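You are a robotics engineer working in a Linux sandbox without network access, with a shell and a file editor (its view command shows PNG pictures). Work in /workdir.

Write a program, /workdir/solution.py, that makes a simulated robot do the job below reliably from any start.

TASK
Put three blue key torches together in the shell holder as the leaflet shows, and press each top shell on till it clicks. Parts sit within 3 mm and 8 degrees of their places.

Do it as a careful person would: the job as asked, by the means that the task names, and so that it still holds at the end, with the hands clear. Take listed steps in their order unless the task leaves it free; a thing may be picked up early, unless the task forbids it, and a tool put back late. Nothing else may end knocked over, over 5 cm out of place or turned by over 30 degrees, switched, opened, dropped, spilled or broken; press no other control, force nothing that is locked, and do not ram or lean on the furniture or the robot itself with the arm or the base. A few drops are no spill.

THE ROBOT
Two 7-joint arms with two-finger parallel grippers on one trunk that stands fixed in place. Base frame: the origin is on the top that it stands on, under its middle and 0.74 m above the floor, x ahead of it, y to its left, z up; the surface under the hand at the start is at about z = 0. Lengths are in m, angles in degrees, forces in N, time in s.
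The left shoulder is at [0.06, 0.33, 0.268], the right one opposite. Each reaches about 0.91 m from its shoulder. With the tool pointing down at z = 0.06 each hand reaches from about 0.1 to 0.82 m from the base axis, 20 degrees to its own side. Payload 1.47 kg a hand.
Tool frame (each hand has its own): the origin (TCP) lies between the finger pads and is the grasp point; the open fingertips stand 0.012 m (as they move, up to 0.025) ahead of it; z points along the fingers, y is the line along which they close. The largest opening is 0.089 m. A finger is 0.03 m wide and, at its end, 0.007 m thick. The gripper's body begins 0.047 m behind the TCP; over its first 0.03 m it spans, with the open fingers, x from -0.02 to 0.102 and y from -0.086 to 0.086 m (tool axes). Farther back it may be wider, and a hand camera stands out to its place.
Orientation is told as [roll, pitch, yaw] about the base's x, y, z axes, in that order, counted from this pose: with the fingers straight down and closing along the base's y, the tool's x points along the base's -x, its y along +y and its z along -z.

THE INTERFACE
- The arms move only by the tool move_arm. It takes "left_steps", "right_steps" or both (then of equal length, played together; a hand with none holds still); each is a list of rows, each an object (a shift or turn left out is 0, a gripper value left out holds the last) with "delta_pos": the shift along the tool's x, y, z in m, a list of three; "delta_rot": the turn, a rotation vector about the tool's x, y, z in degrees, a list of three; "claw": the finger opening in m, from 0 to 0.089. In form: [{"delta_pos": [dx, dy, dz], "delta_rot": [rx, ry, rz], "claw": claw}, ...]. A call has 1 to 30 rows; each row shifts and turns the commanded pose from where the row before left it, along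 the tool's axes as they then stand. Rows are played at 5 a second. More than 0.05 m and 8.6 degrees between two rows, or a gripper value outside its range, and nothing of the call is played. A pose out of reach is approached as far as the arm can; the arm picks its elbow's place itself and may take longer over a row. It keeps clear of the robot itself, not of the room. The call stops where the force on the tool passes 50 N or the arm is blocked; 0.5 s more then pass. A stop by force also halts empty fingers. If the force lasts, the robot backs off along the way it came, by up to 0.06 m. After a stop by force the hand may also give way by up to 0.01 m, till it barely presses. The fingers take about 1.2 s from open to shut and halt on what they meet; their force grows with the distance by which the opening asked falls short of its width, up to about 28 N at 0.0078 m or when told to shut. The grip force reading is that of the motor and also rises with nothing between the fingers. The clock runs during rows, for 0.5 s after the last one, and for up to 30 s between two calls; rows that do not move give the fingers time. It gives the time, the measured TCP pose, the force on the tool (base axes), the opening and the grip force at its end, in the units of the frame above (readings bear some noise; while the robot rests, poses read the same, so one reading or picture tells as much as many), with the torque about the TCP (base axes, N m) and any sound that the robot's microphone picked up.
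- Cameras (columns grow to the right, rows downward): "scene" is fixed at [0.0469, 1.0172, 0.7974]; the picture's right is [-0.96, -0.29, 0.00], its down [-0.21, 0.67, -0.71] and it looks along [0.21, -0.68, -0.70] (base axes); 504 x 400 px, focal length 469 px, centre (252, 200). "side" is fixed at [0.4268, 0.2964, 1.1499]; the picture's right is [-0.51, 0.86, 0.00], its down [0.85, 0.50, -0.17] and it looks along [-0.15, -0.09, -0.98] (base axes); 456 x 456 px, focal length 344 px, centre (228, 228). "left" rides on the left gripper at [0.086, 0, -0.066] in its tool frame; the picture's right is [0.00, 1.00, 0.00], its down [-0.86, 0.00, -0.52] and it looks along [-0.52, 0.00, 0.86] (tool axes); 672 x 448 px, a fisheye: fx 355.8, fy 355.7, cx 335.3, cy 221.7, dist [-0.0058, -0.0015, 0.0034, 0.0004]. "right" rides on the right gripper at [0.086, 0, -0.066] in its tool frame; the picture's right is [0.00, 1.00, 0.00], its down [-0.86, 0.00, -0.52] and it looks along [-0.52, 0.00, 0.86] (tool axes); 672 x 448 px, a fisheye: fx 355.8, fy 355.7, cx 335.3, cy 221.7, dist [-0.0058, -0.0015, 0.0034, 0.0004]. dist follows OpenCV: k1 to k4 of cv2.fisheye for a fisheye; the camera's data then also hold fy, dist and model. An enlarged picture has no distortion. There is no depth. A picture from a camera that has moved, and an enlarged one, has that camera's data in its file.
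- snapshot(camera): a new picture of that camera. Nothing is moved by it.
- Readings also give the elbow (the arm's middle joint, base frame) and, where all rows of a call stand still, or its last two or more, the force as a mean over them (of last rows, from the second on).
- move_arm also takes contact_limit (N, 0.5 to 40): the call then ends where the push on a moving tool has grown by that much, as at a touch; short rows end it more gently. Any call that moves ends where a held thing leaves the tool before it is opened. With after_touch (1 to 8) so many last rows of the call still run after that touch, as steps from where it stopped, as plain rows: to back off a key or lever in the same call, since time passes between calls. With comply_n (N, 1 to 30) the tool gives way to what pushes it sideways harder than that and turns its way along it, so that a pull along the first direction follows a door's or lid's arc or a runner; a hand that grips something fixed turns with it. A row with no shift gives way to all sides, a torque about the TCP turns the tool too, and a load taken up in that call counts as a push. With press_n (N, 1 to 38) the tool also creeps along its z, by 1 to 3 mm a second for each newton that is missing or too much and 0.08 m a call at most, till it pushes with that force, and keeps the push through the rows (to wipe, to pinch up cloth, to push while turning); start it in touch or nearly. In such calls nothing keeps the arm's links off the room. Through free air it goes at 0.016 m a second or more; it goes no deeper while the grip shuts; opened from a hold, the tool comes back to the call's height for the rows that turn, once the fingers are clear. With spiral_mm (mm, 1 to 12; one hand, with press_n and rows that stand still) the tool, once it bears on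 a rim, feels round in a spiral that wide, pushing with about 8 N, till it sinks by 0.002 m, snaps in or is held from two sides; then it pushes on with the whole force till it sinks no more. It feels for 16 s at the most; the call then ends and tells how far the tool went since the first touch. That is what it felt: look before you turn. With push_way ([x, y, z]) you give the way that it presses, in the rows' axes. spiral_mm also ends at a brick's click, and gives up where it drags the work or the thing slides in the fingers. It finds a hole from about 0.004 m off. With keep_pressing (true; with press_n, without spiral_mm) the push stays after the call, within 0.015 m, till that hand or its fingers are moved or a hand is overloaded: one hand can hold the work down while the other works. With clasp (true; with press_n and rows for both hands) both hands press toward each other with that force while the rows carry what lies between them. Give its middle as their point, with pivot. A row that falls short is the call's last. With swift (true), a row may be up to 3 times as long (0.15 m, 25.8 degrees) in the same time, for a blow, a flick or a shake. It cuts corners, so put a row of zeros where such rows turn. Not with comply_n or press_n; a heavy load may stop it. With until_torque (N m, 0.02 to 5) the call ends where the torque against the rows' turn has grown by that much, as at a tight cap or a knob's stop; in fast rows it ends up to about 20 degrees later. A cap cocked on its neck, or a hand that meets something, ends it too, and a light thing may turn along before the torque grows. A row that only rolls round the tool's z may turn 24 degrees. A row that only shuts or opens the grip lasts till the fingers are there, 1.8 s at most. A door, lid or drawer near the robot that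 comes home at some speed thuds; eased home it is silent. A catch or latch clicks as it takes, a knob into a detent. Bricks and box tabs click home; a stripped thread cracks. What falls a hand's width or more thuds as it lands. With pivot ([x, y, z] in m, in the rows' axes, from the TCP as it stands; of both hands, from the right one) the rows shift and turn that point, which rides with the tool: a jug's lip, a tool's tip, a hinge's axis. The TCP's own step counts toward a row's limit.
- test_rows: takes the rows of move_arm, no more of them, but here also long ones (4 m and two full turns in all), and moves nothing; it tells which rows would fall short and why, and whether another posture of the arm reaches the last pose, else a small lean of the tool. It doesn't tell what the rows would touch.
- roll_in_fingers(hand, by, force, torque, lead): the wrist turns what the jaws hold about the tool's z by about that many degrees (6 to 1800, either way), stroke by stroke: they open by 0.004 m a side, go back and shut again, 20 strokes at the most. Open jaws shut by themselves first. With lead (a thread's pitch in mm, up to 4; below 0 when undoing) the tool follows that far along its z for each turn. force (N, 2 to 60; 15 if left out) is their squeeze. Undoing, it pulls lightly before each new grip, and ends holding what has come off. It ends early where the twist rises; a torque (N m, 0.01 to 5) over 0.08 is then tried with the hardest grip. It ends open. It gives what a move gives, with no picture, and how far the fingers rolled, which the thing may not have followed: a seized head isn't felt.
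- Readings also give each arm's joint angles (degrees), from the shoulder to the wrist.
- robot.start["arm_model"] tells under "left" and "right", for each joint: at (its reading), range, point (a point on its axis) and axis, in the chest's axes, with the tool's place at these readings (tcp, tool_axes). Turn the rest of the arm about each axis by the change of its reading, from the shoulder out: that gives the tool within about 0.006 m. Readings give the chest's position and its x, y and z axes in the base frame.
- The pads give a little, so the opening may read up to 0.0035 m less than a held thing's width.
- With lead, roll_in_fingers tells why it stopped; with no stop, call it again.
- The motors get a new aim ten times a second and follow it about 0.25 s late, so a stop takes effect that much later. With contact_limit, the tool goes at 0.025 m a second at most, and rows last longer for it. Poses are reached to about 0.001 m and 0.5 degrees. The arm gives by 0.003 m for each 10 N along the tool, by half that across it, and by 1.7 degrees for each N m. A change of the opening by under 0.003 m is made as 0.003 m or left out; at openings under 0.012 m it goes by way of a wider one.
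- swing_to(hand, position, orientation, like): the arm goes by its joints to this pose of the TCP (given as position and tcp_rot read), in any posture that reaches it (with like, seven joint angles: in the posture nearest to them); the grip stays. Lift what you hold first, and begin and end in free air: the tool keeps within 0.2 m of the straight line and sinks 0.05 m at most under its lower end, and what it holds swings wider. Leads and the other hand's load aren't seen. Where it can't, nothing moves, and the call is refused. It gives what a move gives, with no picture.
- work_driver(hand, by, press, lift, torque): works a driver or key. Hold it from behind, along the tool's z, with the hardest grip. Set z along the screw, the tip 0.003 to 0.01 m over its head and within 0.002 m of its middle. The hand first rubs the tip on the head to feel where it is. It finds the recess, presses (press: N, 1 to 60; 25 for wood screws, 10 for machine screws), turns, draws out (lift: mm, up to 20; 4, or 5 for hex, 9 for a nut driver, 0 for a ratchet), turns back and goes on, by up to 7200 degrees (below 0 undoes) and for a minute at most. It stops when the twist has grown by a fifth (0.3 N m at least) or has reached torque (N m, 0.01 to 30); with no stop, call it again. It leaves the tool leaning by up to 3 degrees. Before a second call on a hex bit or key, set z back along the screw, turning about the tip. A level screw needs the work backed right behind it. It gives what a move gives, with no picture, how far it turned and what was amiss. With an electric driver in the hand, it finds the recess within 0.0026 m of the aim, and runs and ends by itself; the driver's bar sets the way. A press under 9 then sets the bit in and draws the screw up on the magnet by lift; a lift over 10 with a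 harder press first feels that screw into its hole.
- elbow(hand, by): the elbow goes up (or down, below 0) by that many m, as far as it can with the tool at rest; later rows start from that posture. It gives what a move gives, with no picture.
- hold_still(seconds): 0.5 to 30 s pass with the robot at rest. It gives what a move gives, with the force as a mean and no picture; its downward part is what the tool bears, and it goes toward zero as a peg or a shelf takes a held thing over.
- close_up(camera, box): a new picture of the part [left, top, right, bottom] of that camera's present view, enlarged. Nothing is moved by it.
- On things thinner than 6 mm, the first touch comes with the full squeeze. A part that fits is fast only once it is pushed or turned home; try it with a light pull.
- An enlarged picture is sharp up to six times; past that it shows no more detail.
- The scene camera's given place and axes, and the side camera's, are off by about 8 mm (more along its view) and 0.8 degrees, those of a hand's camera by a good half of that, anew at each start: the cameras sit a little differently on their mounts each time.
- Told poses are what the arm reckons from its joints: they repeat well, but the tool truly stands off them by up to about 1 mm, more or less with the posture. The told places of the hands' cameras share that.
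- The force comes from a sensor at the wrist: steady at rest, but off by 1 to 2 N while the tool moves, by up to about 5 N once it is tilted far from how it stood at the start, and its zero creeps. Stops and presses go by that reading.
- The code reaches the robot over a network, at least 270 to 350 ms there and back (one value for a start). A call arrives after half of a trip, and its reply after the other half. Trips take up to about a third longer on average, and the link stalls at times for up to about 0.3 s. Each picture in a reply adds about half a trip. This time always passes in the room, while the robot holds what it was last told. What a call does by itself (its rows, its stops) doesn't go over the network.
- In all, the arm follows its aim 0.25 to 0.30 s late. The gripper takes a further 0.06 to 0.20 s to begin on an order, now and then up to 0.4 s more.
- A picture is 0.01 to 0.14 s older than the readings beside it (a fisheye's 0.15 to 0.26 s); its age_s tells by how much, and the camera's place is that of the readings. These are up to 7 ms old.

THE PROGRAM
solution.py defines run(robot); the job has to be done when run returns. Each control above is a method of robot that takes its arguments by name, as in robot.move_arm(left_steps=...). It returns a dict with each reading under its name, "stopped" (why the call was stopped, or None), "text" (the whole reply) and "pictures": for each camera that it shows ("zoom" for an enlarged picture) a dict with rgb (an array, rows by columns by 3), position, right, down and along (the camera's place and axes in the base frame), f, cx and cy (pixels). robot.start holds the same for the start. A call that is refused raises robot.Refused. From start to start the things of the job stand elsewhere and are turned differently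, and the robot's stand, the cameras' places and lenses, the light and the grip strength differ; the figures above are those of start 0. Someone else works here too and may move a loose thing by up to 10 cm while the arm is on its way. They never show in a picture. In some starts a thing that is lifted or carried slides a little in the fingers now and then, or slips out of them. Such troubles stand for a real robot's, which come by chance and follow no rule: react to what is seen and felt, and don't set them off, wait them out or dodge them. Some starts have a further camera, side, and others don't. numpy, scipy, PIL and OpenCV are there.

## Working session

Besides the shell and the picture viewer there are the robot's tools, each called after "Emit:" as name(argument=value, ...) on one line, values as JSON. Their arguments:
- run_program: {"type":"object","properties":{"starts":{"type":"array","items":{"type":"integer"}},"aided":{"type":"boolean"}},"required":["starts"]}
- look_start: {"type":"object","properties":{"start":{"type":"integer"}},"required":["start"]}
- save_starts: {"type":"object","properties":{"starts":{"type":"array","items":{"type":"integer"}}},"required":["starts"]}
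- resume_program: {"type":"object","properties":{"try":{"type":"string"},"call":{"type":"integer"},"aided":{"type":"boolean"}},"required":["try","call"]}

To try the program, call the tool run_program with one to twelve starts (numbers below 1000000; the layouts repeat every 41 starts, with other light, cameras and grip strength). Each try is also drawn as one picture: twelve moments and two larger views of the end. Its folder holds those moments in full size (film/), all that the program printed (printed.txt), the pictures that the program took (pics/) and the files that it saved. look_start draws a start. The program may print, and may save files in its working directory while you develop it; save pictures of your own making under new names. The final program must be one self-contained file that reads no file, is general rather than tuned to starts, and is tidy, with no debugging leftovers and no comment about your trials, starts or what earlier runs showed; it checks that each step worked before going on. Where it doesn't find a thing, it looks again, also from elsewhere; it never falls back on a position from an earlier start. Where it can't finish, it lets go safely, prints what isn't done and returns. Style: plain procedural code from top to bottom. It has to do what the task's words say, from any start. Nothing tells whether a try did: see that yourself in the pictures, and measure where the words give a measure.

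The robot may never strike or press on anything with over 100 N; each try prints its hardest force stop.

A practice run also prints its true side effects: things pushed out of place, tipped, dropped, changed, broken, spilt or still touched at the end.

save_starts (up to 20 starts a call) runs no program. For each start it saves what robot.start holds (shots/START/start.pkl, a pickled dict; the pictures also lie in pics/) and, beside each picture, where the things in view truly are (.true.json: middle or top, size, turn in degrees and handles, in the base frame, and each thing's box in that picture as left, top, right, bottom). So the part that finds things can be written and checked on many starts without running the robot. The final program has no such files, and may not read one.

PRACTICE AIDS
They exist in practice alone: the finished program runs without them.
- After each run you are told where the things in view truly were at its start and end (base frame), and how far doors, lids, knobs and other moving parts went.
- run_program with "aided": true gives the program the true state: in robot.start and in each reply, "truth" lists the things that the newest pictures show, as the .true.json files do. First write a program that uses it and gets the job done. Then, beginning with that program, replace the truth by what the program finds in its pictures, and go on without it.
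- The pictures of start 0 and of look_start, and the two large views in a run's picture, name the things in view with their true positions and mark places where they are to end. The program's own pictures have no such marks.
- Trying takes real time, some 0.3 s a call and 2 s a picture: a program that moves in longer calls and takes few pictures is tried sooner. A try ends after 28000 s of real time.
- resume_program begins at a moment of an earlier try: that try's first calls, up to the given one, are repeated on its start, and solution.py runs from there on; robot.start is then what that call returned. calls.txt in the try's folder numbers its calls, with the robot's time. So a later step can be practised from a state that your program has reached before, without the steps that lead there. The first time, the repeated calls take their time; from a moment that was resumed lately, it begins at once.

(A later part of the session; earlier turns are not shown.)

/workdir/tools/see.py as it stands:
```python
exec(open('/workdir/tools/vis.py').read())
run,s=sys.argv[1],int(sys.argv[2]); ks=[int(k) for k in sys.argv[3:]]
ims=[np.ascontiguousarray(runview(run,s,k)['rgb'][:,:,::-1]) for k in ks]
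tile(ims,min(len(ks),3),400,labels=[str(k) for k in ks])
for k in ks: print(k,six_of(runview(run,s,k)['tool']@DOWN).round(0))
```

Emit:
run_program(starts=[33,34,74,75,115,116,72,73])

```text
start 33: the program ran to its end; ended at 1320 s after 598 calls; force stops 0; side effects: none; picture: runs/095_start33/film.png
truly, at the start (base frame, m): bottom shell middle [0.139, 0.168, 0.01], turned 106.0 degrees; cell module middle [0.217, 0.081, 0.009], turned 77.0 degrees; lamp reflector middle [0.263, -0.311, 0.011], turned -41.0 degrees; large button middle [0.566, 0.46, 0.004], turned -69.0 degrees; swivel ring middle [0.289, -0.056, 0.013], turned -9.0 degrees; bottom shell middle [0.37, 0.335, 0.01], turned 33.0 degrees; cell module middle [0.543, 0.548, 0.009], turned 134.0 degrees; lamp reflector middle [0.361, -0.123, 0.013], turned 32.0 degrees; large button middle [0.203, 0.149, 0.004], turned -120.0 degrees; swivel ring middle [0.28, -0.111, 0.013], turned -9.0 degrees; bottom shell middle [0.357, 0.427, 0.01], turned -174.0 degrees; cell module middle [0.29, 0.314, 0.009], turned -83.0 degrees; lamp reflector middle [0.139, 0.03, 0.012], turned -90.0 degrees; large button middle [0.239, 0.188, 0.004], turned -130.0 degrees; swivel ring middle [0.272, -0.166, 0.013], turned -9.0 degrees; top shell middle [0.375, -0.263, 0.008], turned 22.0 degrees
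truly, at the end (base frame, m): bottom shell middle [0.383, 0.204, 0.018], turned 0.0 degrees; cell module middle [0.376, 0.198, 0.024], turned 1.0 degrees; lamp reflector middle [0.415, 0.121, 0.024], turned -1.0 degrees; large button middle [0.392, 0.137, 0.024], turned -40.0 degrees; swivel ring middle [0.324, 0.04, 0.024], turned 0.0 degrees; bottom shell middle [0.385, 0.042, 0.018], turned 1.0 degrees; cell module middle [0.377, 0.037, 0.024], turned 1.0 degrees; lamp reflector middle [0.414, 0.201, 0.024], turned 1.0 degrees; large button middle [0.391, 0.217, 0.024], turned -39.0 degrees; swivel ring middle [0.324, 0.123, 0.024], turned 2.0 degrees; bottom shell middle [0.384, 0.124, 0.018], turned 0.0 degrees; cell module middle [0.376, 0.118, 0.024], turned 1.0 degrees; lamp reflector middle [0.416, 0.04, 0.024], turned 1.0 degrees; swivel ring middle [0.323, 0.202, 0.024], turned 1.0 degrees; top shell middle [0.383, 0.204, 0.032], turned 0.0 degrees; top shell middle [0.384, 0.124, 0.032], turned 0.0 degrees

start 34: the program ran to its end; ended at 1391 s after 657 calls; force stops 0; side effects: none; picture: runs/095_start34/film.png
truly, at the start (base frame, m): bottom shell middle [0.365, 0.649, 0.01], turned -10.0 degrees; cell module middle [0.146, 0.27, 0.009], turned 176.0 degrees; lamp reflector middle [0.216, 0.165, 0.012], turned 74.0 degrees; large button middle [0.456, 0.485, 0.004], turned 54.0 degrees; swivel ring middle [0.198, 0.087, 0.013], turned -21.0 degrees; bottom shell middle [0.347, 0.468, 0.01], turned -16.0 degrees; cell module middle [0.218, 0.366, 0.009], turned -174.0 degrees; lamp reflector middle [0.473, 0.162, 0.012], turned -31.0 degrees; large button middle [0.461, 0.439, 0.004], turned -166.0 degrees;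 swivel ring middle [0.178, 0.034, 0.013], turned -21.0 degrees; bottom shell middle [0.108, 0.581, 0.01], turned 149.0 degrees; cell module middle [0.248, 0.422, 0.009], turned 64.0 degrees; lamp reflector middle [0.217, -0.114, 0.011], turned -118.0 degrees; large button middle [0.427, 0.716, 0.004], turned 114.0 degrees; swivel ring middle [0.159, -0.018, 0.013], turned -21.0 degrees; top shell middle [0.469, 0.251, 0.008], turned 100.0 degrees
truly, at the end (base frame, m): bottom shell middle [0.384, 0.193, 0.018], turned 1.0 degrees; cell module middle [0.376, 0.348, 0.024], turned 2.0 degrees; lamp reflector middle [0.414, 0.271, 0.024], turned 1.0 degrees; large button middle [0.392, 0.206, 0.024], turned -36.0 degrees; swivel ring middle [0.323, 0.27, 0.024], turned 2.0 degrees; bottom shell middle [0.384, 0.273, 0.018], turned 1.0 degrees; cell module middle [0.376, 0.268, 0.024], turned 0.0 degrees; lamp reflector middle [0.415, 0.19, 0.024], turned 1.0 degrees; large button middle [0.391, 0.286, 0.024], turned -38.0 degrees; swivel ring middle [0.323, 0.352, 0.024], turned 1.0 degrees; bottom shell middle [0.384, 0.353, 0.018], turned 0.0 degrees; cell module middle [0.377, 0.187, 0.024], turned 1.0 degrees; lamp reflector middle [0.415, 0.35, 0.024], turned 1.0 degrees; large button middle [0.392, 0.366, 0.024], turned 141.0 degrees; swivel ring middle [0.324, 0.19, 0.024], turned 1.0 degrees; top shell middle [0.384, 0.273, 0.032], turned 1.0 degrees

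start 74: the program ran to its end; ended at 1335 s after 597 calls; force stops 0; side effects: none; picture: runs/095_start74/film.png
truly, at the start (base frame, m): bottom shell middle [0.139, 0.168, 0.01], turned 106.0 degrees; cell module middle [0.217, 0.081, 0.009], turned 77.0 degrees; lamp reflector middle [0.263, -0.311, 0.011], turned -41.0 degrees; large button middle [0.566, 0.46, 0.004], turned -69.0 degrees; swivel ring middle [0.289, -0.056, 0.013], turned -9.0 degrees; bottom shell middle [0.37, 0.335, 0.01], turned 33.0 degrees; cell module middle [0.543, 0.548, 0.009], turned 134.0 degrees; lamp reflector middle [0.361, -0.123, 0.013], turned 32.0 degrees; large button middle [0.203, 0.149, 0.004], turned -120.0 degrees; swivel ring middle [0.28, -0.111, 0.013], turned -9.0 degrees; bottom shell middle [0.357, 0.427, 0.01], turned -174.0 degrees; cell module middle [0.29, 0.314, 0.009], turned -83.0 degrees; lamp reflector middle [0.139, 0.03, 0.012], turned -90.0 degrees; large button middle [0.239, 0.188, 0.004], turned -130.0 degrees; swivel ring middle [0.272, -0.166, 0.013], turned -9.0 degrees; top shell middle [0.375, -0.263, 0.008], turned 22.0 degrees
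truly, at the end (base frame, m): bottom shell middle [0.385, 0.204, 0.018], turned 0.0 degrees; cell module middle [0.378, 0.198, 0.024], turned 0.0 degrees; lamp reflector middle [0.415, 0.12, 0.024], turned -1.0 degrees; large button middle [0.393, 0.055, 0.024], turned -39.0 degrees; swivel ring middle [0.325, 0.039, 0.024], turned 1.0 degrees; bottom shell middle [0.385, 0.042, 0.018], turned 1.0 degrees; cell module middle [0.377, 0.118, 0.024], turned 0.0 degrees; lamp reflector middle [0.416, 0.2, 0.024], turned 0.0 degrees; large button middle [0.393, 0.216, 0.024], turned -37.0 degrees; swivel ring middle [0.324, 0.12, 0.024], turned 4.0 degrees; bottom shell middle [0.384, 0.123, 0.018], turned 0.0 degrees; cell module middle [0.378, 0.037, 0.024], turned 1.0 degrees; lamp reflector middle [0.416, 0.039, 0.024], turned 1.0 degrees; large button middle [0.392, 0.136, 0.024], turned -40.0 degrees; swivel ring middle [0.324, 0.202, 0.024], turned 1.0 degrees; top shell middle [0.385, 0.204, 0.032], turned 0.0 degrees

start 75: the program ran to its end; ended at 1198 s after 577 calls; force stops 0; side effects: none; picture: runs/095_start75/film.png
truly, at the start (base frame, m): bottom shell middle [0.365, 0.649, 0.01], turned -10.0 degrees; cell module middle [0.146, 0.27, 0.009], turned 176.0 degrees; lamp reflector middle [0.216, 0.165, 0.012], turned 74.0 degrees; large button middle [0.456, 0.486, 0.004], turned 54.0 degrees; swivel ring middle [0.198, 0.087, 0.013], turned -21.0 degrees; bottom shell middle [0.346, 0.468, 0.01], turned -16.0 degrees; cell module middle [0.218, 0.366, 0.009], turned -174.0 degrees; lamp reflector middle [0.473, 0.163, 0.012], turned -31.0 degrees; large button middle [0.461, 0.439, 0.004], turned -166.0 degrees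; swivel ring middle [0.178, 0.035, 0.013], turned -21.0 degrees; bottom shell middle [0.107, 0.581, 0.01], turned 149.0 degrees; cell module middle [0.248, 0.423, 0.009], turned 64.0 degrees; lamp reflector middle [0.217, -0.114, 0.011], turned -118.0 degrees; large button middle [0.427, 0.716, 0.004], turned 114.0 degrees; swivel ring middle [0.159, -0.018, 0.013], turned -21.0 degrees; top shell middle [0.469, 0.251, 0.008], turned 100.0 degrees
truly, at the end (base frame, m): bottom shell middle [0.383, 0.194, 0.018], turned 0.0 degrees; cell module middle [0.376, 0.347, 0.024], turned 1.0 degrees; lamp reflector middle [0.414, 0.271, 0.024], turned 0.0 degrees; large button middle [0.391, 0.286, 0.024], turned -39.0 degrees; swivel ring middle [0.323, 0.191, 0.024], turned 2.0 degrees; bottom shell middle [0.384, 0.353, 0.018], turned 1.0 degrees; cell module middle [0.376, 0.268, 0.024], turned 1.0 degrees; lamp reflector middle [0.414, 0.19, 0.024], turned 0.0 degrees; large button middle [0.391, 0.366, 0.024], turned -38.0 degrees; swivel ring middle [0.323, 0.351, 0.024], turned 1.0 degrees; bottom shell middle [0.384, 0.273, 0.018], turned 1.0 degrees; cell module middle [0.375, 0.188, 0.024], turned 0.0 degrees; lamp reflector middle [0.414, 0.351, 0.024], turned 2.0 degrees; large button middle [0.391, 0.207, 0.024], turned -39.0 degrees; swivel ring middle [0.323, 0.27, 0.024], turned 2.0 degrees; top shell middle [0.384, 0.273, 0.032], turned 1.0 degrees

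start 115: the program ran to its end; ended at 1299 s after 609 calls; force stops 0; side effects: none; picture: runs/095_start115/film.png
truly, at the start (base frame, m): bottom shell middle [0.139, 0.168, 0.01], turned 106.0 degrees; cell module middle [0.217, 0.081, 0.009], turned 77.0 degrees; lamp reflector middle [0.262, -0.312, 0.011], turned -41.0 degrees; large button middle [0.566, 0.46, 0.004], turned -69.0 degrees; swivel ring middle [0.289, -0.056, 0.013], turned -9.0 degrees; bottom shell middle [0.37, 0.334, 0.01], turned 33.0 degrees; cell module middle [0.543, 0.548, 0.009], turned 134.0 degrees; lamp reflector middle [0.361, -0.123, 0.013], turned 32.0 degrees; large button middle [0.203, 0.149, 0.004], turned -120.0 degrees; swivel ring middle [0.28, -0.111, 0.013], turned -9.0 degrees; bottom shell middle [0.358, 0.427, 0.01], turned -174.0 degrees; cell module middle [0.29, 0.314, 0.009], turned -83.0 degrees; lamp reflector middle [0.139, 0.03, 0.012], turned -90.0 degrees; large button middle [0.239, 0.188, 0.004], turned -131.0 degrees; swivel ring middle [0.272, -0.166, 0.013], turned -9.0 degrees; top shell middle [0.375, -0.263, 0.008], turned 22.0 degrees
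truly, at the end (base frame, m): bottom shell middle [0.384, 0.203, 0.018], turned 1.0 degrees; cell module middle [0.376, 0.197, 0.024], turned 1.0 degrees; lamp reflector middle [0.414, 0.121, 0.024], turned 0.0 degrees; large button middle [0.391, 0.136, 0.024], turned -38.0 degrees; swivel ring middle [0.323, 0.042, 0.024], turned 0.0 degrees; bottom shell middle [0.384, 0.124, 0.018], turned 1.0 degrees; cell module middle [0.377, 0.037, 0.024], turned 0.0 degrees; lamp reflector middle [0.414, 0.201, 0.024], turned 1.0 degrees; large button middle [0.391, 0.216, 0.024], turned -39.0 degrees; swivel ring middle [0.323, 0.121, 0.024], turned 5.0 degrees; bottom shell middle [0.384, 0.043, 0.018], turned 0.0 degrees; cell module middle [0.376, 0.118, 0.024], turned 0.0 degrees; lamp reflector middle [0.416, 0.039, 0.024], turned 0.0 degrees; large button middle [0.392, 0.055, 0.024], turned -40.0 degrees; swivel ring middle [0.323, 0.201, 0.024], turned 2.0 degrees; top shell middle [0.384, 0.203, 0.032], turned 1.0 degrees

start 116: the program ran to its end; ended at 1212 s after 560 calls; force stops 0; side effects: none; picture: runs/095_start116/film.png
truly, at the start (base frame, m): bottom shell middle [0.365, 0.649, 0.01], turned -10.0 degrees; cell module middle [0.146, 0.27, 0.009], turned 176.0 degrees; lamp reflector middle [0.216, 0.165, 0.012], turned 74.0 degrees; large button middle [0.456, 0.485, 0.004], turned 54.0 degrees; swivel ring middle [0.198, 0.087, 0.013], turned -21.0 degrees; bottom shell middle [0.347, 0.468, 0.01], turned -16.0 degrees; cell module middle [0.218, 0.366, 0.009], turned -174.0 degrees; lamp reflector middle [0.473, 0.162, 0.012], turned -31.0 degrees; large button middle [0.461, 0.439, 0.004], turned -166.0 degrees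; swivel ring middle [0.178, 0.034, 0.013], turned -21.0 degrees; bottom shell middle [0.108, 0.581, 0.01], turned 149.0 degrees; cell module middle [0.248, 0.422, 0.009], turned 64.0 degrees; lamp reflector middle [0.217, -0.114, 0.011], turned -118.0 degrees; large button middle [0.427, 0.716, 0.004], turned 114.0 degrees; swivel ring middle [0.159, -0.018, 0.013], turned -21.0 degrees; top shell middle [0.469, 0.251, 0.008], turned 100.0 degrees
truly, at the end (base frame, m): bottom shell middle [0.385, 0.193, 0.018], turned 1.0 degrees; cell module middle [0.377, 0.347, 0.024], turned 0.0 degrees; large button middle [0.392, 0.286, 0.024], turned -38.0 degrees; swivel ring middle [0.323, 0.351, 0.024], turned 1.0 degrees; bottom shell middle [0.384, 0.273, 0.018], turned 1.0 degrees; cell module middle [0.376, 0.267, 0.024], turned 2.0 degrees; lamp reflector middle [0.415, 0.19, 0.024], turned 2.0 degrees; large button middle [0.392, 0.366, 0.024], turned -37.0 degrees; swivel ring middle [0.324, 0.19, 0.024], turned 2.0 degrees; bottom shell middle [0.384, 0.353, 0.018], turned 1.0 degrees; cell module middle [0.377, 0.187, 0.024], turned 1.0 degrees; lamp reflector middle [0.415, 0.35, 0.024], turned 0.0 degrees; large button middle [0.392, 0.206, 0.024], turned -38.0 degrees; swivel ring middle [0.323, 0.269, 0.024], turned 2.0 degrees; top shell middle [0.384, 0.273, 0.032], turned 1.0 degrees; top shell middle [0.385, 0.193, 0.032], turned 1.0 degrees

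start 72: the program ran to its end; ended at 1310 s after 600 calls; force stops 0; side effects: none; picture: runs/095_start72/film.png
truly, at the start (base frame, m): bottom shell middle [0.177, 0.01, 0.01], turned -48.0 degrees; cell module middle [0.159, 0.111, 0.009], turned 122.0 degrees; lamp reflector middle [0.26, -0.302, 0.012], turned -117.0 degrees; large button middle [0.191, 0.343, 0.004], turned -83.0 degrees; swivel ring middle [0.218, -0.122, 0.013], turned 0.0 degrees; bottom shell middle [0.322, 0.406, 0.01], turned 42.0 degrees; cell module middle [0.513, 0.381, 0.009], turned -21.0 degrees; lamp reflector middle [0.323, -0.334, 0.012], turned -12.0 degrees; large button middle [0.122, 0.177, 0.004], turned 48.0 degrees; swivel ring middle [0.218, -0.178, 0.013], turned 0.0 degrees; bottom shell middle [0.122, 0.459, 0.01], turned -130.0 degrees; cell module middle [0.52, 0.515, 0.009], turned 19.0 degrees; lamp reflector middle [0.52, -0.233, 0.011], turned 73.0 degrees; large button middle [0.241, 0.224, 0.004], turned -175.0 degrees; swivel ring middle [0.219, -0.234, 0.013], turned 0.0 degrees; top shell middle [0.463, -0.087, 0.008], turned -115.0 degrees
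truly, at the end (base frame, m): bottom shell middle [0.385, 0.153, 0.018], turned 1.0 degrees; cell module middle [0.377, -0.013, 0.024], turned 1.0 degrees; lamp reflector middle [0.415, 0.15, 0.024], turned 0.0 degrees; large button middle [0.392, 0.166, 0.024], turned -39.0 degrees; swivel ring middle [0.324, 0.072, 0.024], turned 0.0 degrees; bottom shell middle [0.385, -0.008, 0.018], turned 1.0 degrees; cell module middle [0.377, 0.068, 0.024], turned 0.0 degrees; lamp reflector middle [0.416, 0.07, 0.024], turned 2.0 degrees; large button middle [0.393, 0.086, 0.024], turned -38.0 degrees; swivel ring middle [0.324, 0.15, 0.024], turned 2.0 degrees; bottom shell middle [0.385, 0.074, 0.018], turned 0.0 degrees; cell module middle [0.377, 0.147, 0.024], turned 0.0 degrees; lamp reflector middle [0.415, -0.01, 0.024], turned 1.0 degrees; large button middle [0.393, 0.005, 0.024], turned -39.0 degrees; swivel ring middle [0.324, -0.01, 0.024], turned 1.0 degrees; top shell middle [0.385, -0.008, 0.032], turned 1.0 degrees

start 73: the program ran to its end; ended at 3021 s after 1270 calls; force stops 0; side effects: none; picture: runs/095_start73/film.png
truly, at the start (base frame, m): bottom shell middle [0.158, 0.226, 0.01], turned -155.0 degrees; cell module middle [0.264, 0.235, 0.009], turned -102.0 degrees; lamp reflector middle [0.211, -0.065, 0.012], turned 58.0 degrees; large button middle [0.464, 0.001, 0.004], turned 126.0 degrees; swivel ring middle [0.228, -0.228, 0.013], turned 24.0 degrees; bottom shell middle [0.343, 0.257, 0.01], turned -134.0 degrees; cell module middle [0.198, 0.394, 0.009], turned -2.0 degrees; lamp reflector middle [0.628, -0.169, 0.012], turned -45.0 degrees; large button middle [0.243, 0.119, 0.004], turned 177.0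 degrees; swivel ring middle [0.25, -0.279, 0.013], turned 24.0 degrees; bottom shell middle [0.351, 0.44, 0.01], turned -148.0 degrees; cell module middle [0.177, 0.087, 0.009], turned 16.0 degrees; lamp reflector middle [0.101, -0.011, 0.012], turned 62.0 degrees; large button middle [0.249, 0.059, 0.004], turned -124.0 degrees; swivel ring middle [0.273, -0.33, 0.013], turned 24.0 degrees; top shell middle [0.453, -0.155, 0.008], turned 91.0 degrees
truly, at the end (base frame, m): bottom shell middle [0.385, 0.103, 0.018], turned 1.0 degrees; cell module middle [0.376, 0.018, 0.024], turned -1.0 degrees; lamp reflector middle [0.415, 0.1, 0.024], turned 1.0 degrees; large button middle [0.392, 0.036, 0.024], turned -40.0 degrees; swivel ring middle [0.33, 0.097, 0.015], turned 49.0 degrees; bottom shell middle [0.385, -0.058, 0.018], turned 1.0 degrees; cell module middle [0.377, 0.097, 0.024], turned 1.0 degrees; lamp reflector middle [0.415, 0.02, 0.024], turned -1.0 degrees; large button middle [0.392, -0.045, 0.024], turned -39.0 degrees; swivel ring middle [0.324, -0.059, 0.024], turned -1.0 degrees; bottom shell middle [0.384, 0.023, 0.018], turned -1.0 degrees; cell module middle [0.377, -0.064, 0.024], turned 0.0 degrees; swivel ring middle [0.324, 0.093, 0.012], turned 94.0 degrees; top shell middle [0.385, -0.058, 0.032], turned 0.0 degrees; top shell middle [0.437, -0.266, 0.008], turned 15.0 degrees; top shell middle [0.565, -0.345, 0.008], turned -55.0 degrees
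Not done: torch 2 lacks its swivel ring, top shell.
Not done: torch 3 lacks its swivel ring, top shell.
```

```bash
cd /workdir; for s in 33 34 74 75 115 116 72; do echo "== $s"; tools/odd.sh 095_start$s 12 2>/dev/null | cut -c1-200; done 2>&1 | head -80; cat tools/odd.sh; grep -n "swivel ring to" runs/095_start73/log.txt | cut -c1-150
```

```text
== 33
== 095_start33_start* 
== 34
== 095_start34_start* 
== 74
== 095_start74_start* 
== 75
== 095_start75_start* 
== 115
== 095_start115_start* 
== 116
== 095_start116_start* 
== 72
== 095_start72_start* 
#!/bin/bash
# odd.sh run_prefix : unusual lines of each log
for d in /workdir/runs/$1_start*; do echo "== $(basename $d) $(cat $d/printed.txt | head -5 | cut -c1-200 | tr '\n' ' ')"; grep -n "STUCK\|FAILED\|LOST\|BAD\|MISPL\|NO WAY\|GIVING\|SHORT\|SEARCH\|hunt\|REFUSED\|ASKEW\|NO CLICK\|ROLL\|SPIRAL\|blocked" $d/log.txt | sed 's/  */ /g; s/\[ /[/g' | cut -c1-150 | head -${2:-14}; done
316:swivel ring to 2 right price 0.3 
343:swivel ring to 0 right price 0.0 
395:swivel ring to 0 right price 16.13 relay
403:swivel ring to 0 left price 17.46 relay
406:swivel ring to 0 left price 17.19 relay
414:swivel ring to 0 left price 17.95 relay
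418:swivel ring to 2 left price 0.3 
712:swivel ring to 0 left price 1.12 
715:swivel ring to 0 left price 11.66 relay
718:swivel ring to 0 left price 14.64 relay
721:swivel ring to 0 left price 1.31 relay
731:swivel ring to 2 left price 0.3 
774:swivel ring to 0 left price 10.57 relay
777:swivel ring to 0 left price 7.05 relay
787:swivel ring to 0 left price 0.3 
850:swivel ring to 1 right price 23.42 relay
853:swivel ring to 1 right price 22.24 relay
881:swivel ring to 1 right price 12.46 relay
```

View /workdir/runs/095_start73/film.png

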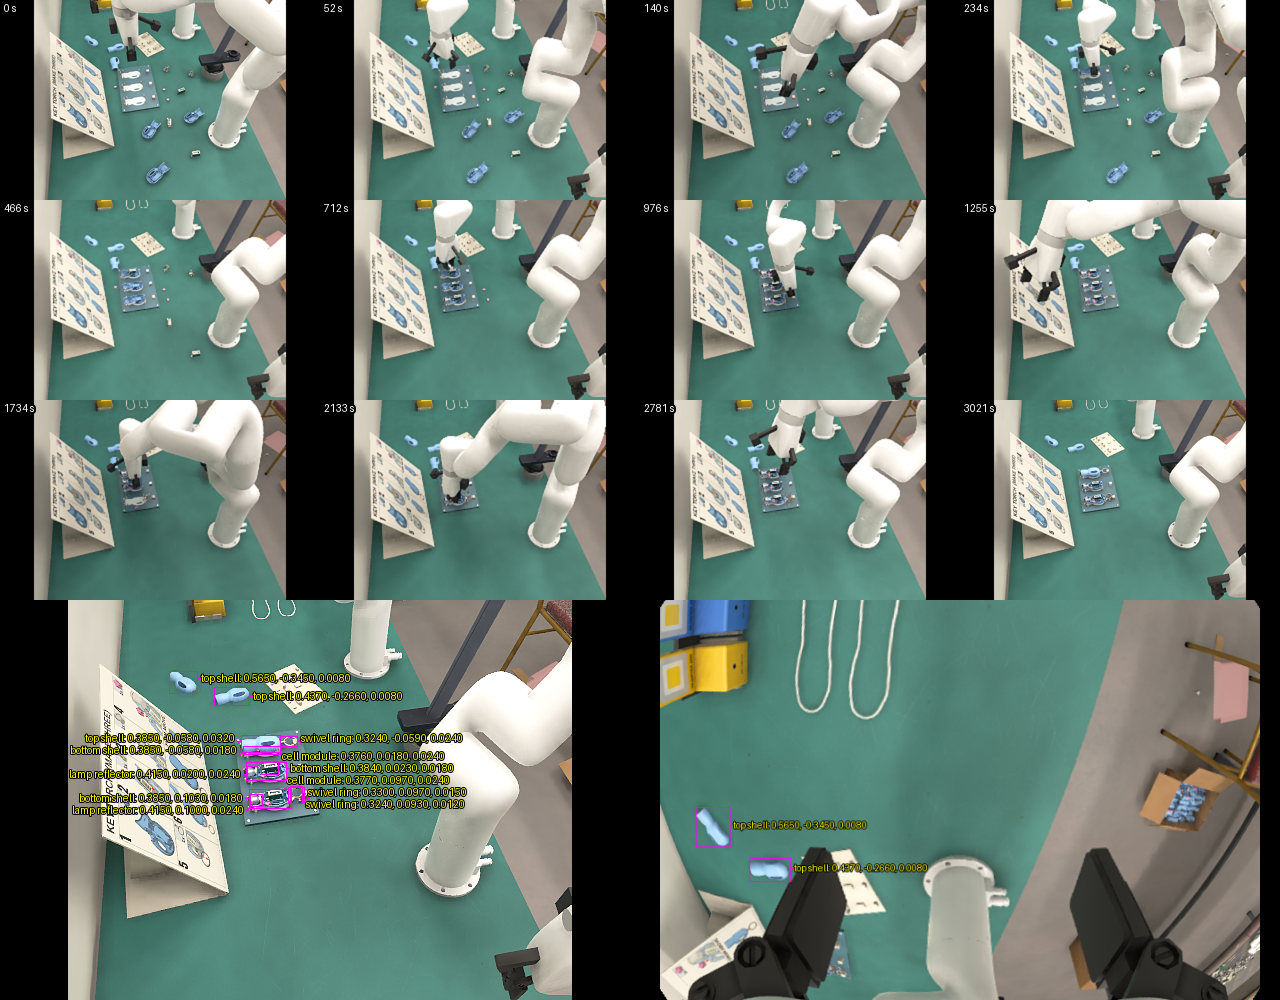

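```bash
cd /workdir; sed -n '316,470p' runs/095_start73/log.txt | sed 's/  */ /g; s/\[ /[/g' | grep -v "check bott\|check cell\|check refl\|check butt\|confirm" | cut -c1-210
```

```text
swivel ring to 2 right price 0.3 
[99] look swivel ring right [271.76 -330.26 12.51 -0.04 0.03 23.71] moved [-2.89 0.62 0.31 -1.18 -0.04 -0.14] [0.73, 0.73, 0.73, 0.54]
 lower 5 [-0.02 -0.55 5.04] [-0.13 0.16 -0.09] [0.4 -0.1 0.6] 42.0
 lower 0 [0.28 -0.55 0.04] [0.02 -0.23 0.41] [0.5 0. 0.7] 42.0
 gripped 0.04 28.7 [0.48 0.07 0.87] [0.18 -0.55 0.04]
[100] held [0.83 -0.63 1.16 2.8 -3.41 0.02] 0.74 gap 28.7
 grip off 0 -0.91 3.09
[101] nest 2 [-0.95 -2.23 -0.01 -0.19 -0.19 0.55] 0.71
 lower 5.5 [0.04 -0.8 5.55] [-0.07 -0.12 0.34] [0.3 0. 0.3] 28.0
 lower -3 [-0.26 0. -1.35] [0.01 -0.03 -0.16] [0.2 -0.5 1.9] 28.0
 left swivel ring -1.35 spare 0 nudge (0, 0)
 opened 34.3 [0.38 -0.04 0.5 ]
[102] nest 2 [-1.23 -1.27 0.21 0.07 -0.24 0.29] 0.61
 check swivel ring [-1.61 0.63 4.22 1.6 0.47 1.05] 0.16 BAD
[103] nest 2 [-1.16 -1.03 0.18 -0.21 -0.19 0.27] 0.64
[104] check swivel ring [-2.52 2.77 4.26 20.1 -3.97 0.61] 0.22 BAD
 SQUARE UP swivel ring
 lower 0 [0.35 -0.27 0.05] [0.07 -0.15 0.1 ] [0.3 0.1 0.7] 45.8
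 opened 39.9 [0.22 0.06 0.61]
[105] nest 2 [-0.66 -1.3 -0.29 -0.13 -0.01 0.29] 0.6
[106] check swivel ring [-0.41 2.09 4.39 12.39 3.05 -2.61] 0.23 BAD
 MISPLACED swivel ring
=== saved at call 470 cpu 141.85
swivel ring to 0 right price 0.0 
[107] look swivel ring right [323.85 99.22 30.37 -4.61 -6.24 -164.61] moved [0.95 -1.41 6.08 -4.85 -6.02 -165.2 ] [0.21, 0.17, 0.24, 0.18]
[108] unwind right None [9.8, 6.4, 68.5, 120.8, -39.8, 68.5, 118.8] [464.83 78.58 203.79 80.02 -0. 31. ]
hunt swivel ring [374.3 100.53 18. ] 45 [(0.09)] [416.44 104.96 6.68 17.94 4.35 164.25]
hunt swivel ring [374.3 100.53 18. ] 45 [(0.26), (0.36), (0.31), (0.28), (0.33)] [384.18 99.66 19.47 -88.63 15.43 16.79]
hunt swivel ring [374.76 20.54 18. ] 45 [(0.24), (0.07), (0.19)] [363.61 16.29 38.65 10.49 -19.86 3.39]
hunt swivel ring [374.76 20.54 18. ] 45 [(0.32), (0.42), (0.2), (0.24), (0.12)] [381.25 19.68 22.7 -89.41 -8.03 -9.55]
 unwind right None [-28.4, 48.1, 84.5, 116.1, -20.4, 57.0, -75.5] [502.01 40.13 179.79 278.47 -0. 31. ]
[116] [117] [118] identify pale [326.42 92.98] [('cell', (0.21)), ('cell', (0.21)), ('cell', (0.2)), ('refl', (0.22)), ('refl', (0.21)), ('refl', (0.18)), ('swiv', (0.18)), ('swiv', (0.18)), ('swiv', (0.14))]
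[119] identify pale [424.17 36.8 ] [('cell', (0.23)), ('cell', (0.19)), ('cell', (0.19)), ('refl', (0.24)), ('refl', (0.2)), ('refl', (0.15)), ('swiv', (0.24)), ('swiv', (0.19)), ('swiv', (0.18))]
[120] identify pale [422.96 -44.28] [('cell', (0.31)), ('cell', (0.3)), ('cell', (0.28)), ('refl', (0.24)), ('refl', (0.19)), ('refl', (0.16)), ('swiv', (0.19)), ('swiv', (0.18)), ('swiv', (0.17))]
[121] [122] [123] [124] identify pale [161.53 591.4 ] [('cell', (0.34)), ('cell', (0.34)), ('cell', (0.33)), ('refl', (0.14)), ('refl', (0.12)), ('refl', (0.11)), ('swiv', (0.1)), ('swiv', (0.09)), ('swiv', (0.
[125] [126] identify pale [339.8 300.94] [('cell', (0.25)), ('cell', (0.25)), ('cell', (0.23)), ('refl', (0.1)), ('refl', (0.09)), ('refl', (0.08)), ('swiv', (0.1)), ('swiv', (0.09)), ('swiv', (0.08))]
[127] [128] [129] [130] identify pale [337.35 102.17] [('cell', (0.23)), ('cell', (0.2)), ('cell', (0.16)), ('refl', (0.21)), ('refl', (0.18)), ('refl', (0.17)), ('swiv', (0.21)), ('swiv', (0.2)), ('swiv', (0.2
[131] [132] identify pale [325.92 103.09] [('cell', (0.18)), ('cell', (0.16)), ('cell', (0.14)), ('refl', (0.2)), ('refl', (0.16)), ('refl', (0.15)), ('swiv', (0.18)), ('swiv', (0.17)), ('swiv', (0.16))]
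[133] [134] [135] [136] identify pale [329.92 95.52] [('cell', (0.21)), ('cell', (0.18)), ('cell', (0.17)), ('refl', (0.21)), ('refl', (0.2)), ('refl', (0.19)), ('swiv', (0.2)), ('swiv', (0.18)), ('swiv', (0.17
[137] identify pale [424.91 -45.07] [('cell', (0.36)), ('cell', (0.27)), ('cell', (0.17)), ('refl', (0.23)), ('refl', (0.22)), ('refl', (0.18)), ('swiv', (0.22)), ('swiv', (0.2)), ('swiv', (0.19))]
[138] [139] [140] identify pale [414.01 37.76] [('cell', (0.26)), ('cell', (0.21)), ('cell', (0.13)), ('refl', (0.14)), ('refl', (0.13)), ('refl', (0.13)), ('swiv', (0.13)), ('swiv', (0.13)), ('swiv', (0.12))]
[141] identify pale [267.05 275.38] [('cell', (0.22)), ('cell', (0.22)), ('cell', (0.22)), ('refl', (0.09)), ('refl', (0.09)), ('refl', (0.08)), ('swiv', (0.07)), ('swiv', (0.07)), ('swiv', (0.06))]
[142] identify pale [440.52 -23.08] [('cell', (0.27)), ('cell', (0.13)), ('cell', (0.1)), ('refl', (0.16)), ('refl', (0.14)), ('refl', (0.09)), ('swiv', (0.11)), ('swiv', (0.11)), ('swiv', (0.11))]
[143] [144] [145] identify pale [418.45 4.41] [('cell', (0.25)), ('cell', (0.21)), ('cell', (0.17)), ('refl', (0.2)), ('refl', (0.19)), ('refl', (0.17)), ('swiv', (0.23)), ('swiv', (0.18)), ('swiv', (0.18))]
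[146] [147] identify pale [334. 102.43] [('cell', (0.18)), ('cell', (0.18)), ('cell', (0.16)), ('refl', (0.2)), ('refl', (0.2)), ('refl', (0.19)), ('swiv', (0.22)), ('swiv', (0.22)), ('swiv', (0.21))]
[148] [149] identify pale [326.38 103.87] [('cell', (0.19)), ('cell', (0.18)), ('cell', (0.15)), ('refl', (0.24)), ('refl', (0.2)), ('refl', (0.17)), ('swiv', (0.19)), ('swiv', (0.19)), ('swiv', (0.17))]
hunt swivel ring [326.42 92.98 18. ] 20 [(0.19), (0.15), (0.13)] [347.84 96.5 25.25 51.75 8.7 159.82]
hunt swivel ring [326.42 92.98 18. ] 20 [(0.5), (0.25), (0.19), (0.25), (0.17)] [323.77 95.95 20.49 53.56 0.83 17.54]
=== saved at call 561 cpu 361.62
swivel ring to 0 right price 16.13 relay
[153] look swivel ring right [324.26 96.58 20.62 54.22 0.38 16.91] moved [0.66 0.32 -0.34 0.56 -0.75 -0.31] [0.68, 0.68, 0.68, 0.2]
 lower 5 [0.53 -0.15 5.21] [0.09 0.02 -0.12] [-0.1 -0.1 0.8] 58.1
 lower -9 [-0.07 0.15 -1.49] [-0.01 0.02 -0.12] [-0.3 0. 1.3] 58.1
 gripped 0.22 38.5 [-2.39 -0.78 0.85] [-2.27 -0.05 -0.39]
 GRIP FAILED
 opened 58.4 [-0.83 -0.39 0.68]
=== saved at call 571 cpu 364.6
swivel ring to 0 left price 17.46 relay
[154] look swivel ring left [326.11 99.23 21.56 59.44 1.99 22.68] moved [2.56 1.75 -1.31 5.64 3.14 4.48] [0.48, 0.59, 0.59, 0.17]
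=== saved at call 576 cpu 367.76
swivel ring to 0 left price 17.19 relay
[155] look swivel ring left [326.31 99.38 21.75 60.64 2.76 21.93] moved [0.26 0.17 0.01 1.27 0.06 -0.88] [0.7, 0.69, 0.69, 0.21]
 lower 5 [0.01 0.32 4.83] [0.12 0.09 -0.12] [0.9 0.5 -0.1] 52.5
 lower -9 [-0.29 0.42 -2.37] [0.02 0.09 -0.12] [1.8 0.8 1.2] 52.5
 gripped -0.32 36.7 [-2.46 -0.9 0.42] [-2.49 -1.78 -0.97]
 GRIP FAILED
 opened 52.2 [0.68 0.36 0.05]
=== saved at call 586 cpu 371.42
swivel ring to 0 left price 17.95 relay
 unwind left None [0.3, -11.7, 56.2, 154.0, -29.5, 33.4, 20.8] [338.17 -62.38 84.05 182.14 -25.43 0.88]
[156] look swivel ring left [327.81 101.86 22.14 60.82 3.52 28.49] moved [2.28 0.98 -1.56 0.65 3.71 5.06] [0.71, 0.71, 0.71, 0.21]
=== saved at call 591 cpu 375.15
swivel ring to 2 left price 0.3 
[157] look swivel ring left [228.32 -227.81 12.58 0.03 0.15 24.06] moved [-1.5 -0.25 -0.92 -0.45 1.09 -0.6 ] [0.73, 0.73, 0.73, 0.54]
 lower 5 [0.21 -0.04 5.09] [0.14 -0.26 -0.04] [0.1 -0.2 0.7] 42.0
 lower 0 [0.31 -0.34 -0.51] [-0.16 0.14 -0.04] [0.2 -0.2 0.9] 42.0
 gripped -0.51 28.7 [0.21 -0.08 0.86] [0.31 -0.24 -0.41]
[158] held [0.37 -0.22 -0.29 0.27 0.16 0.57] 0.76 gap 28.7
 grip off 0 -0.11 0.6
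[159] nest 2 [0.46 1.66 -0.42 -0.27 0.1 -1.38] 0.72
 lower 5.5 [0.02 0.46 5.72] [-0.01 0.05 -0.1 ] [-0.1 -0.3 1.3] 28.7
 lower -3 [0.42 -0.24 1.52] [0.44 0.15 0.4 ] [0.2 -0.3 0.9] 28.7
 left swivel ring 1.52 spare 0 nudge (0, 0)
 opened 34.7 [0.28 -0.35 0.57]
[160] nest 2 [0.01 2.43 -3.6 -0.34 -0.07 -0.57] 0.17
 SQUARE UP bottom shell
 lower 0 [0.19 -0.08 1.03] [-0.22 -0.15 -0.07] [-0.3 0.2 2. ] 60.9
 opened 55.3 [-0.23 -0.15 1.87]
[161] nest 2 [-0.38 -1.83 -0.84 -0.04 -0.16 -1.38] 0.15
 SQUARE UP bottom shell
 lower 0 [-0.21 -0.18 0.43] [-0.02 0.15 -0.27] [0.3 -0.2 1.1] 60.5
 >> stopped in row 2 (left hand): the held thing left the tool; the commanded pose is now the measured one []
 opened 54.9 [0.11 -0.31 0.89]
[162] nest 2 [-0.96 0.28 1.45 0.46 0.23 -0.29] 0.16
 MISPLACED cell module
 MISPLACED bottom shell
 MISPLACED button
 MISPLACED reflector
 MISPLACED swivel ring
=== saved at call 627 cpu 385.27
bottom shell to 2 left price 0.0 
[163] look bottom shell left [383.04 99.34 4.38 -2.22 -2.19 1.84] moved [-1.27 -1.25 -3.88 -2.31 -2.23 1.51] [0.14, 0.12, 0.15, 0.17]
[164] [165] identify blue [394.87 123. ] [('bott', (0.67)), ('bott', (0.11)), ('bott', (0.11)), ('bott', (0.23)), ('bott', (0.16)), ('bott', (0.15)), ('top ', (0.38)), ('top ', (0.18)), ('top ', (0.15))]
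hunt bottom shell [394.87 123. 18. ] 20 [(0.59), (0.34), (0.23), (0.2)] [398.99 124.62 8.78 -0.64 0.26 69.06]
=== saved at call 637 cpu 404.86
bottom shell to 2 left price 3.03 relay
[169] look bottom shell left [399.57 124.45 7.91 -0.44 -0.45 69.04] moved [0.06 -0.59 -0.88 -0.22 -0.66 -0.02] [0.6, 0.59, 0.59, 0.14]
 lower 5 [0.09 -0.66 5.32] [0.13 -0.04 0.35] [0.1 -0.3 0.8] 44.8
 lower 0 [-0.21 1.04 0.12] [-0.48 0.06 -0.15] [0.2 -0.3 0.6] 44.8
 gripped 0.12 32.9 [0.08 -0.13 0.91] [-0.71 -0.16 0.12]
 lower 5 [-0.38 -0.17 4.89] [-0.2 -0.25 -0.27] [0.4 -0.3 0.6] 32.9
 lower -6 [0.32 -0.47 -0.31] [-0.1 -0.05 -0.17] [0. -0.2 1.1] 32.9
 laid bottom shell [333.17 217.59 -0.35 0.21 0.08 45.35]
 opened 37.4 [0.14 -0.25 0.68]
=== saved at call 652 cpu 408.8
bottom shell to 2 left price 0.0 
[170] look bottom shell left [330.9 213.69 -0.06 0.04 0.22 48.37] moved [-4.07 -2.19 -0.16 0.12 0.19 3.04] [0.64, 0.64, 0.64, 0.12]
```

```bash
cd /workdir; python tools/see.py 095 73 100 101 102 104 106 153 159 160 162
```

```text
100 [317. 102.  76.  -0.   6.   0.]
101 [317. 102.  76.  -0.   6.   0.]
102 [376. 103.  97.   0.   0.  -1.]
104 [330.  91.  97.   5.   9. -56.]
106 [ 314.   81.   95.   20.   13. -115.]
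153 [304.  86.  86. -27. -15. 113.]
159 [ 318.  102.   76.  -10.    0. -179.]
160 [ 381.  105.   92.   -0.   -0. -178.]
162 [389. 126.  89. -11.  18.  61.]
```

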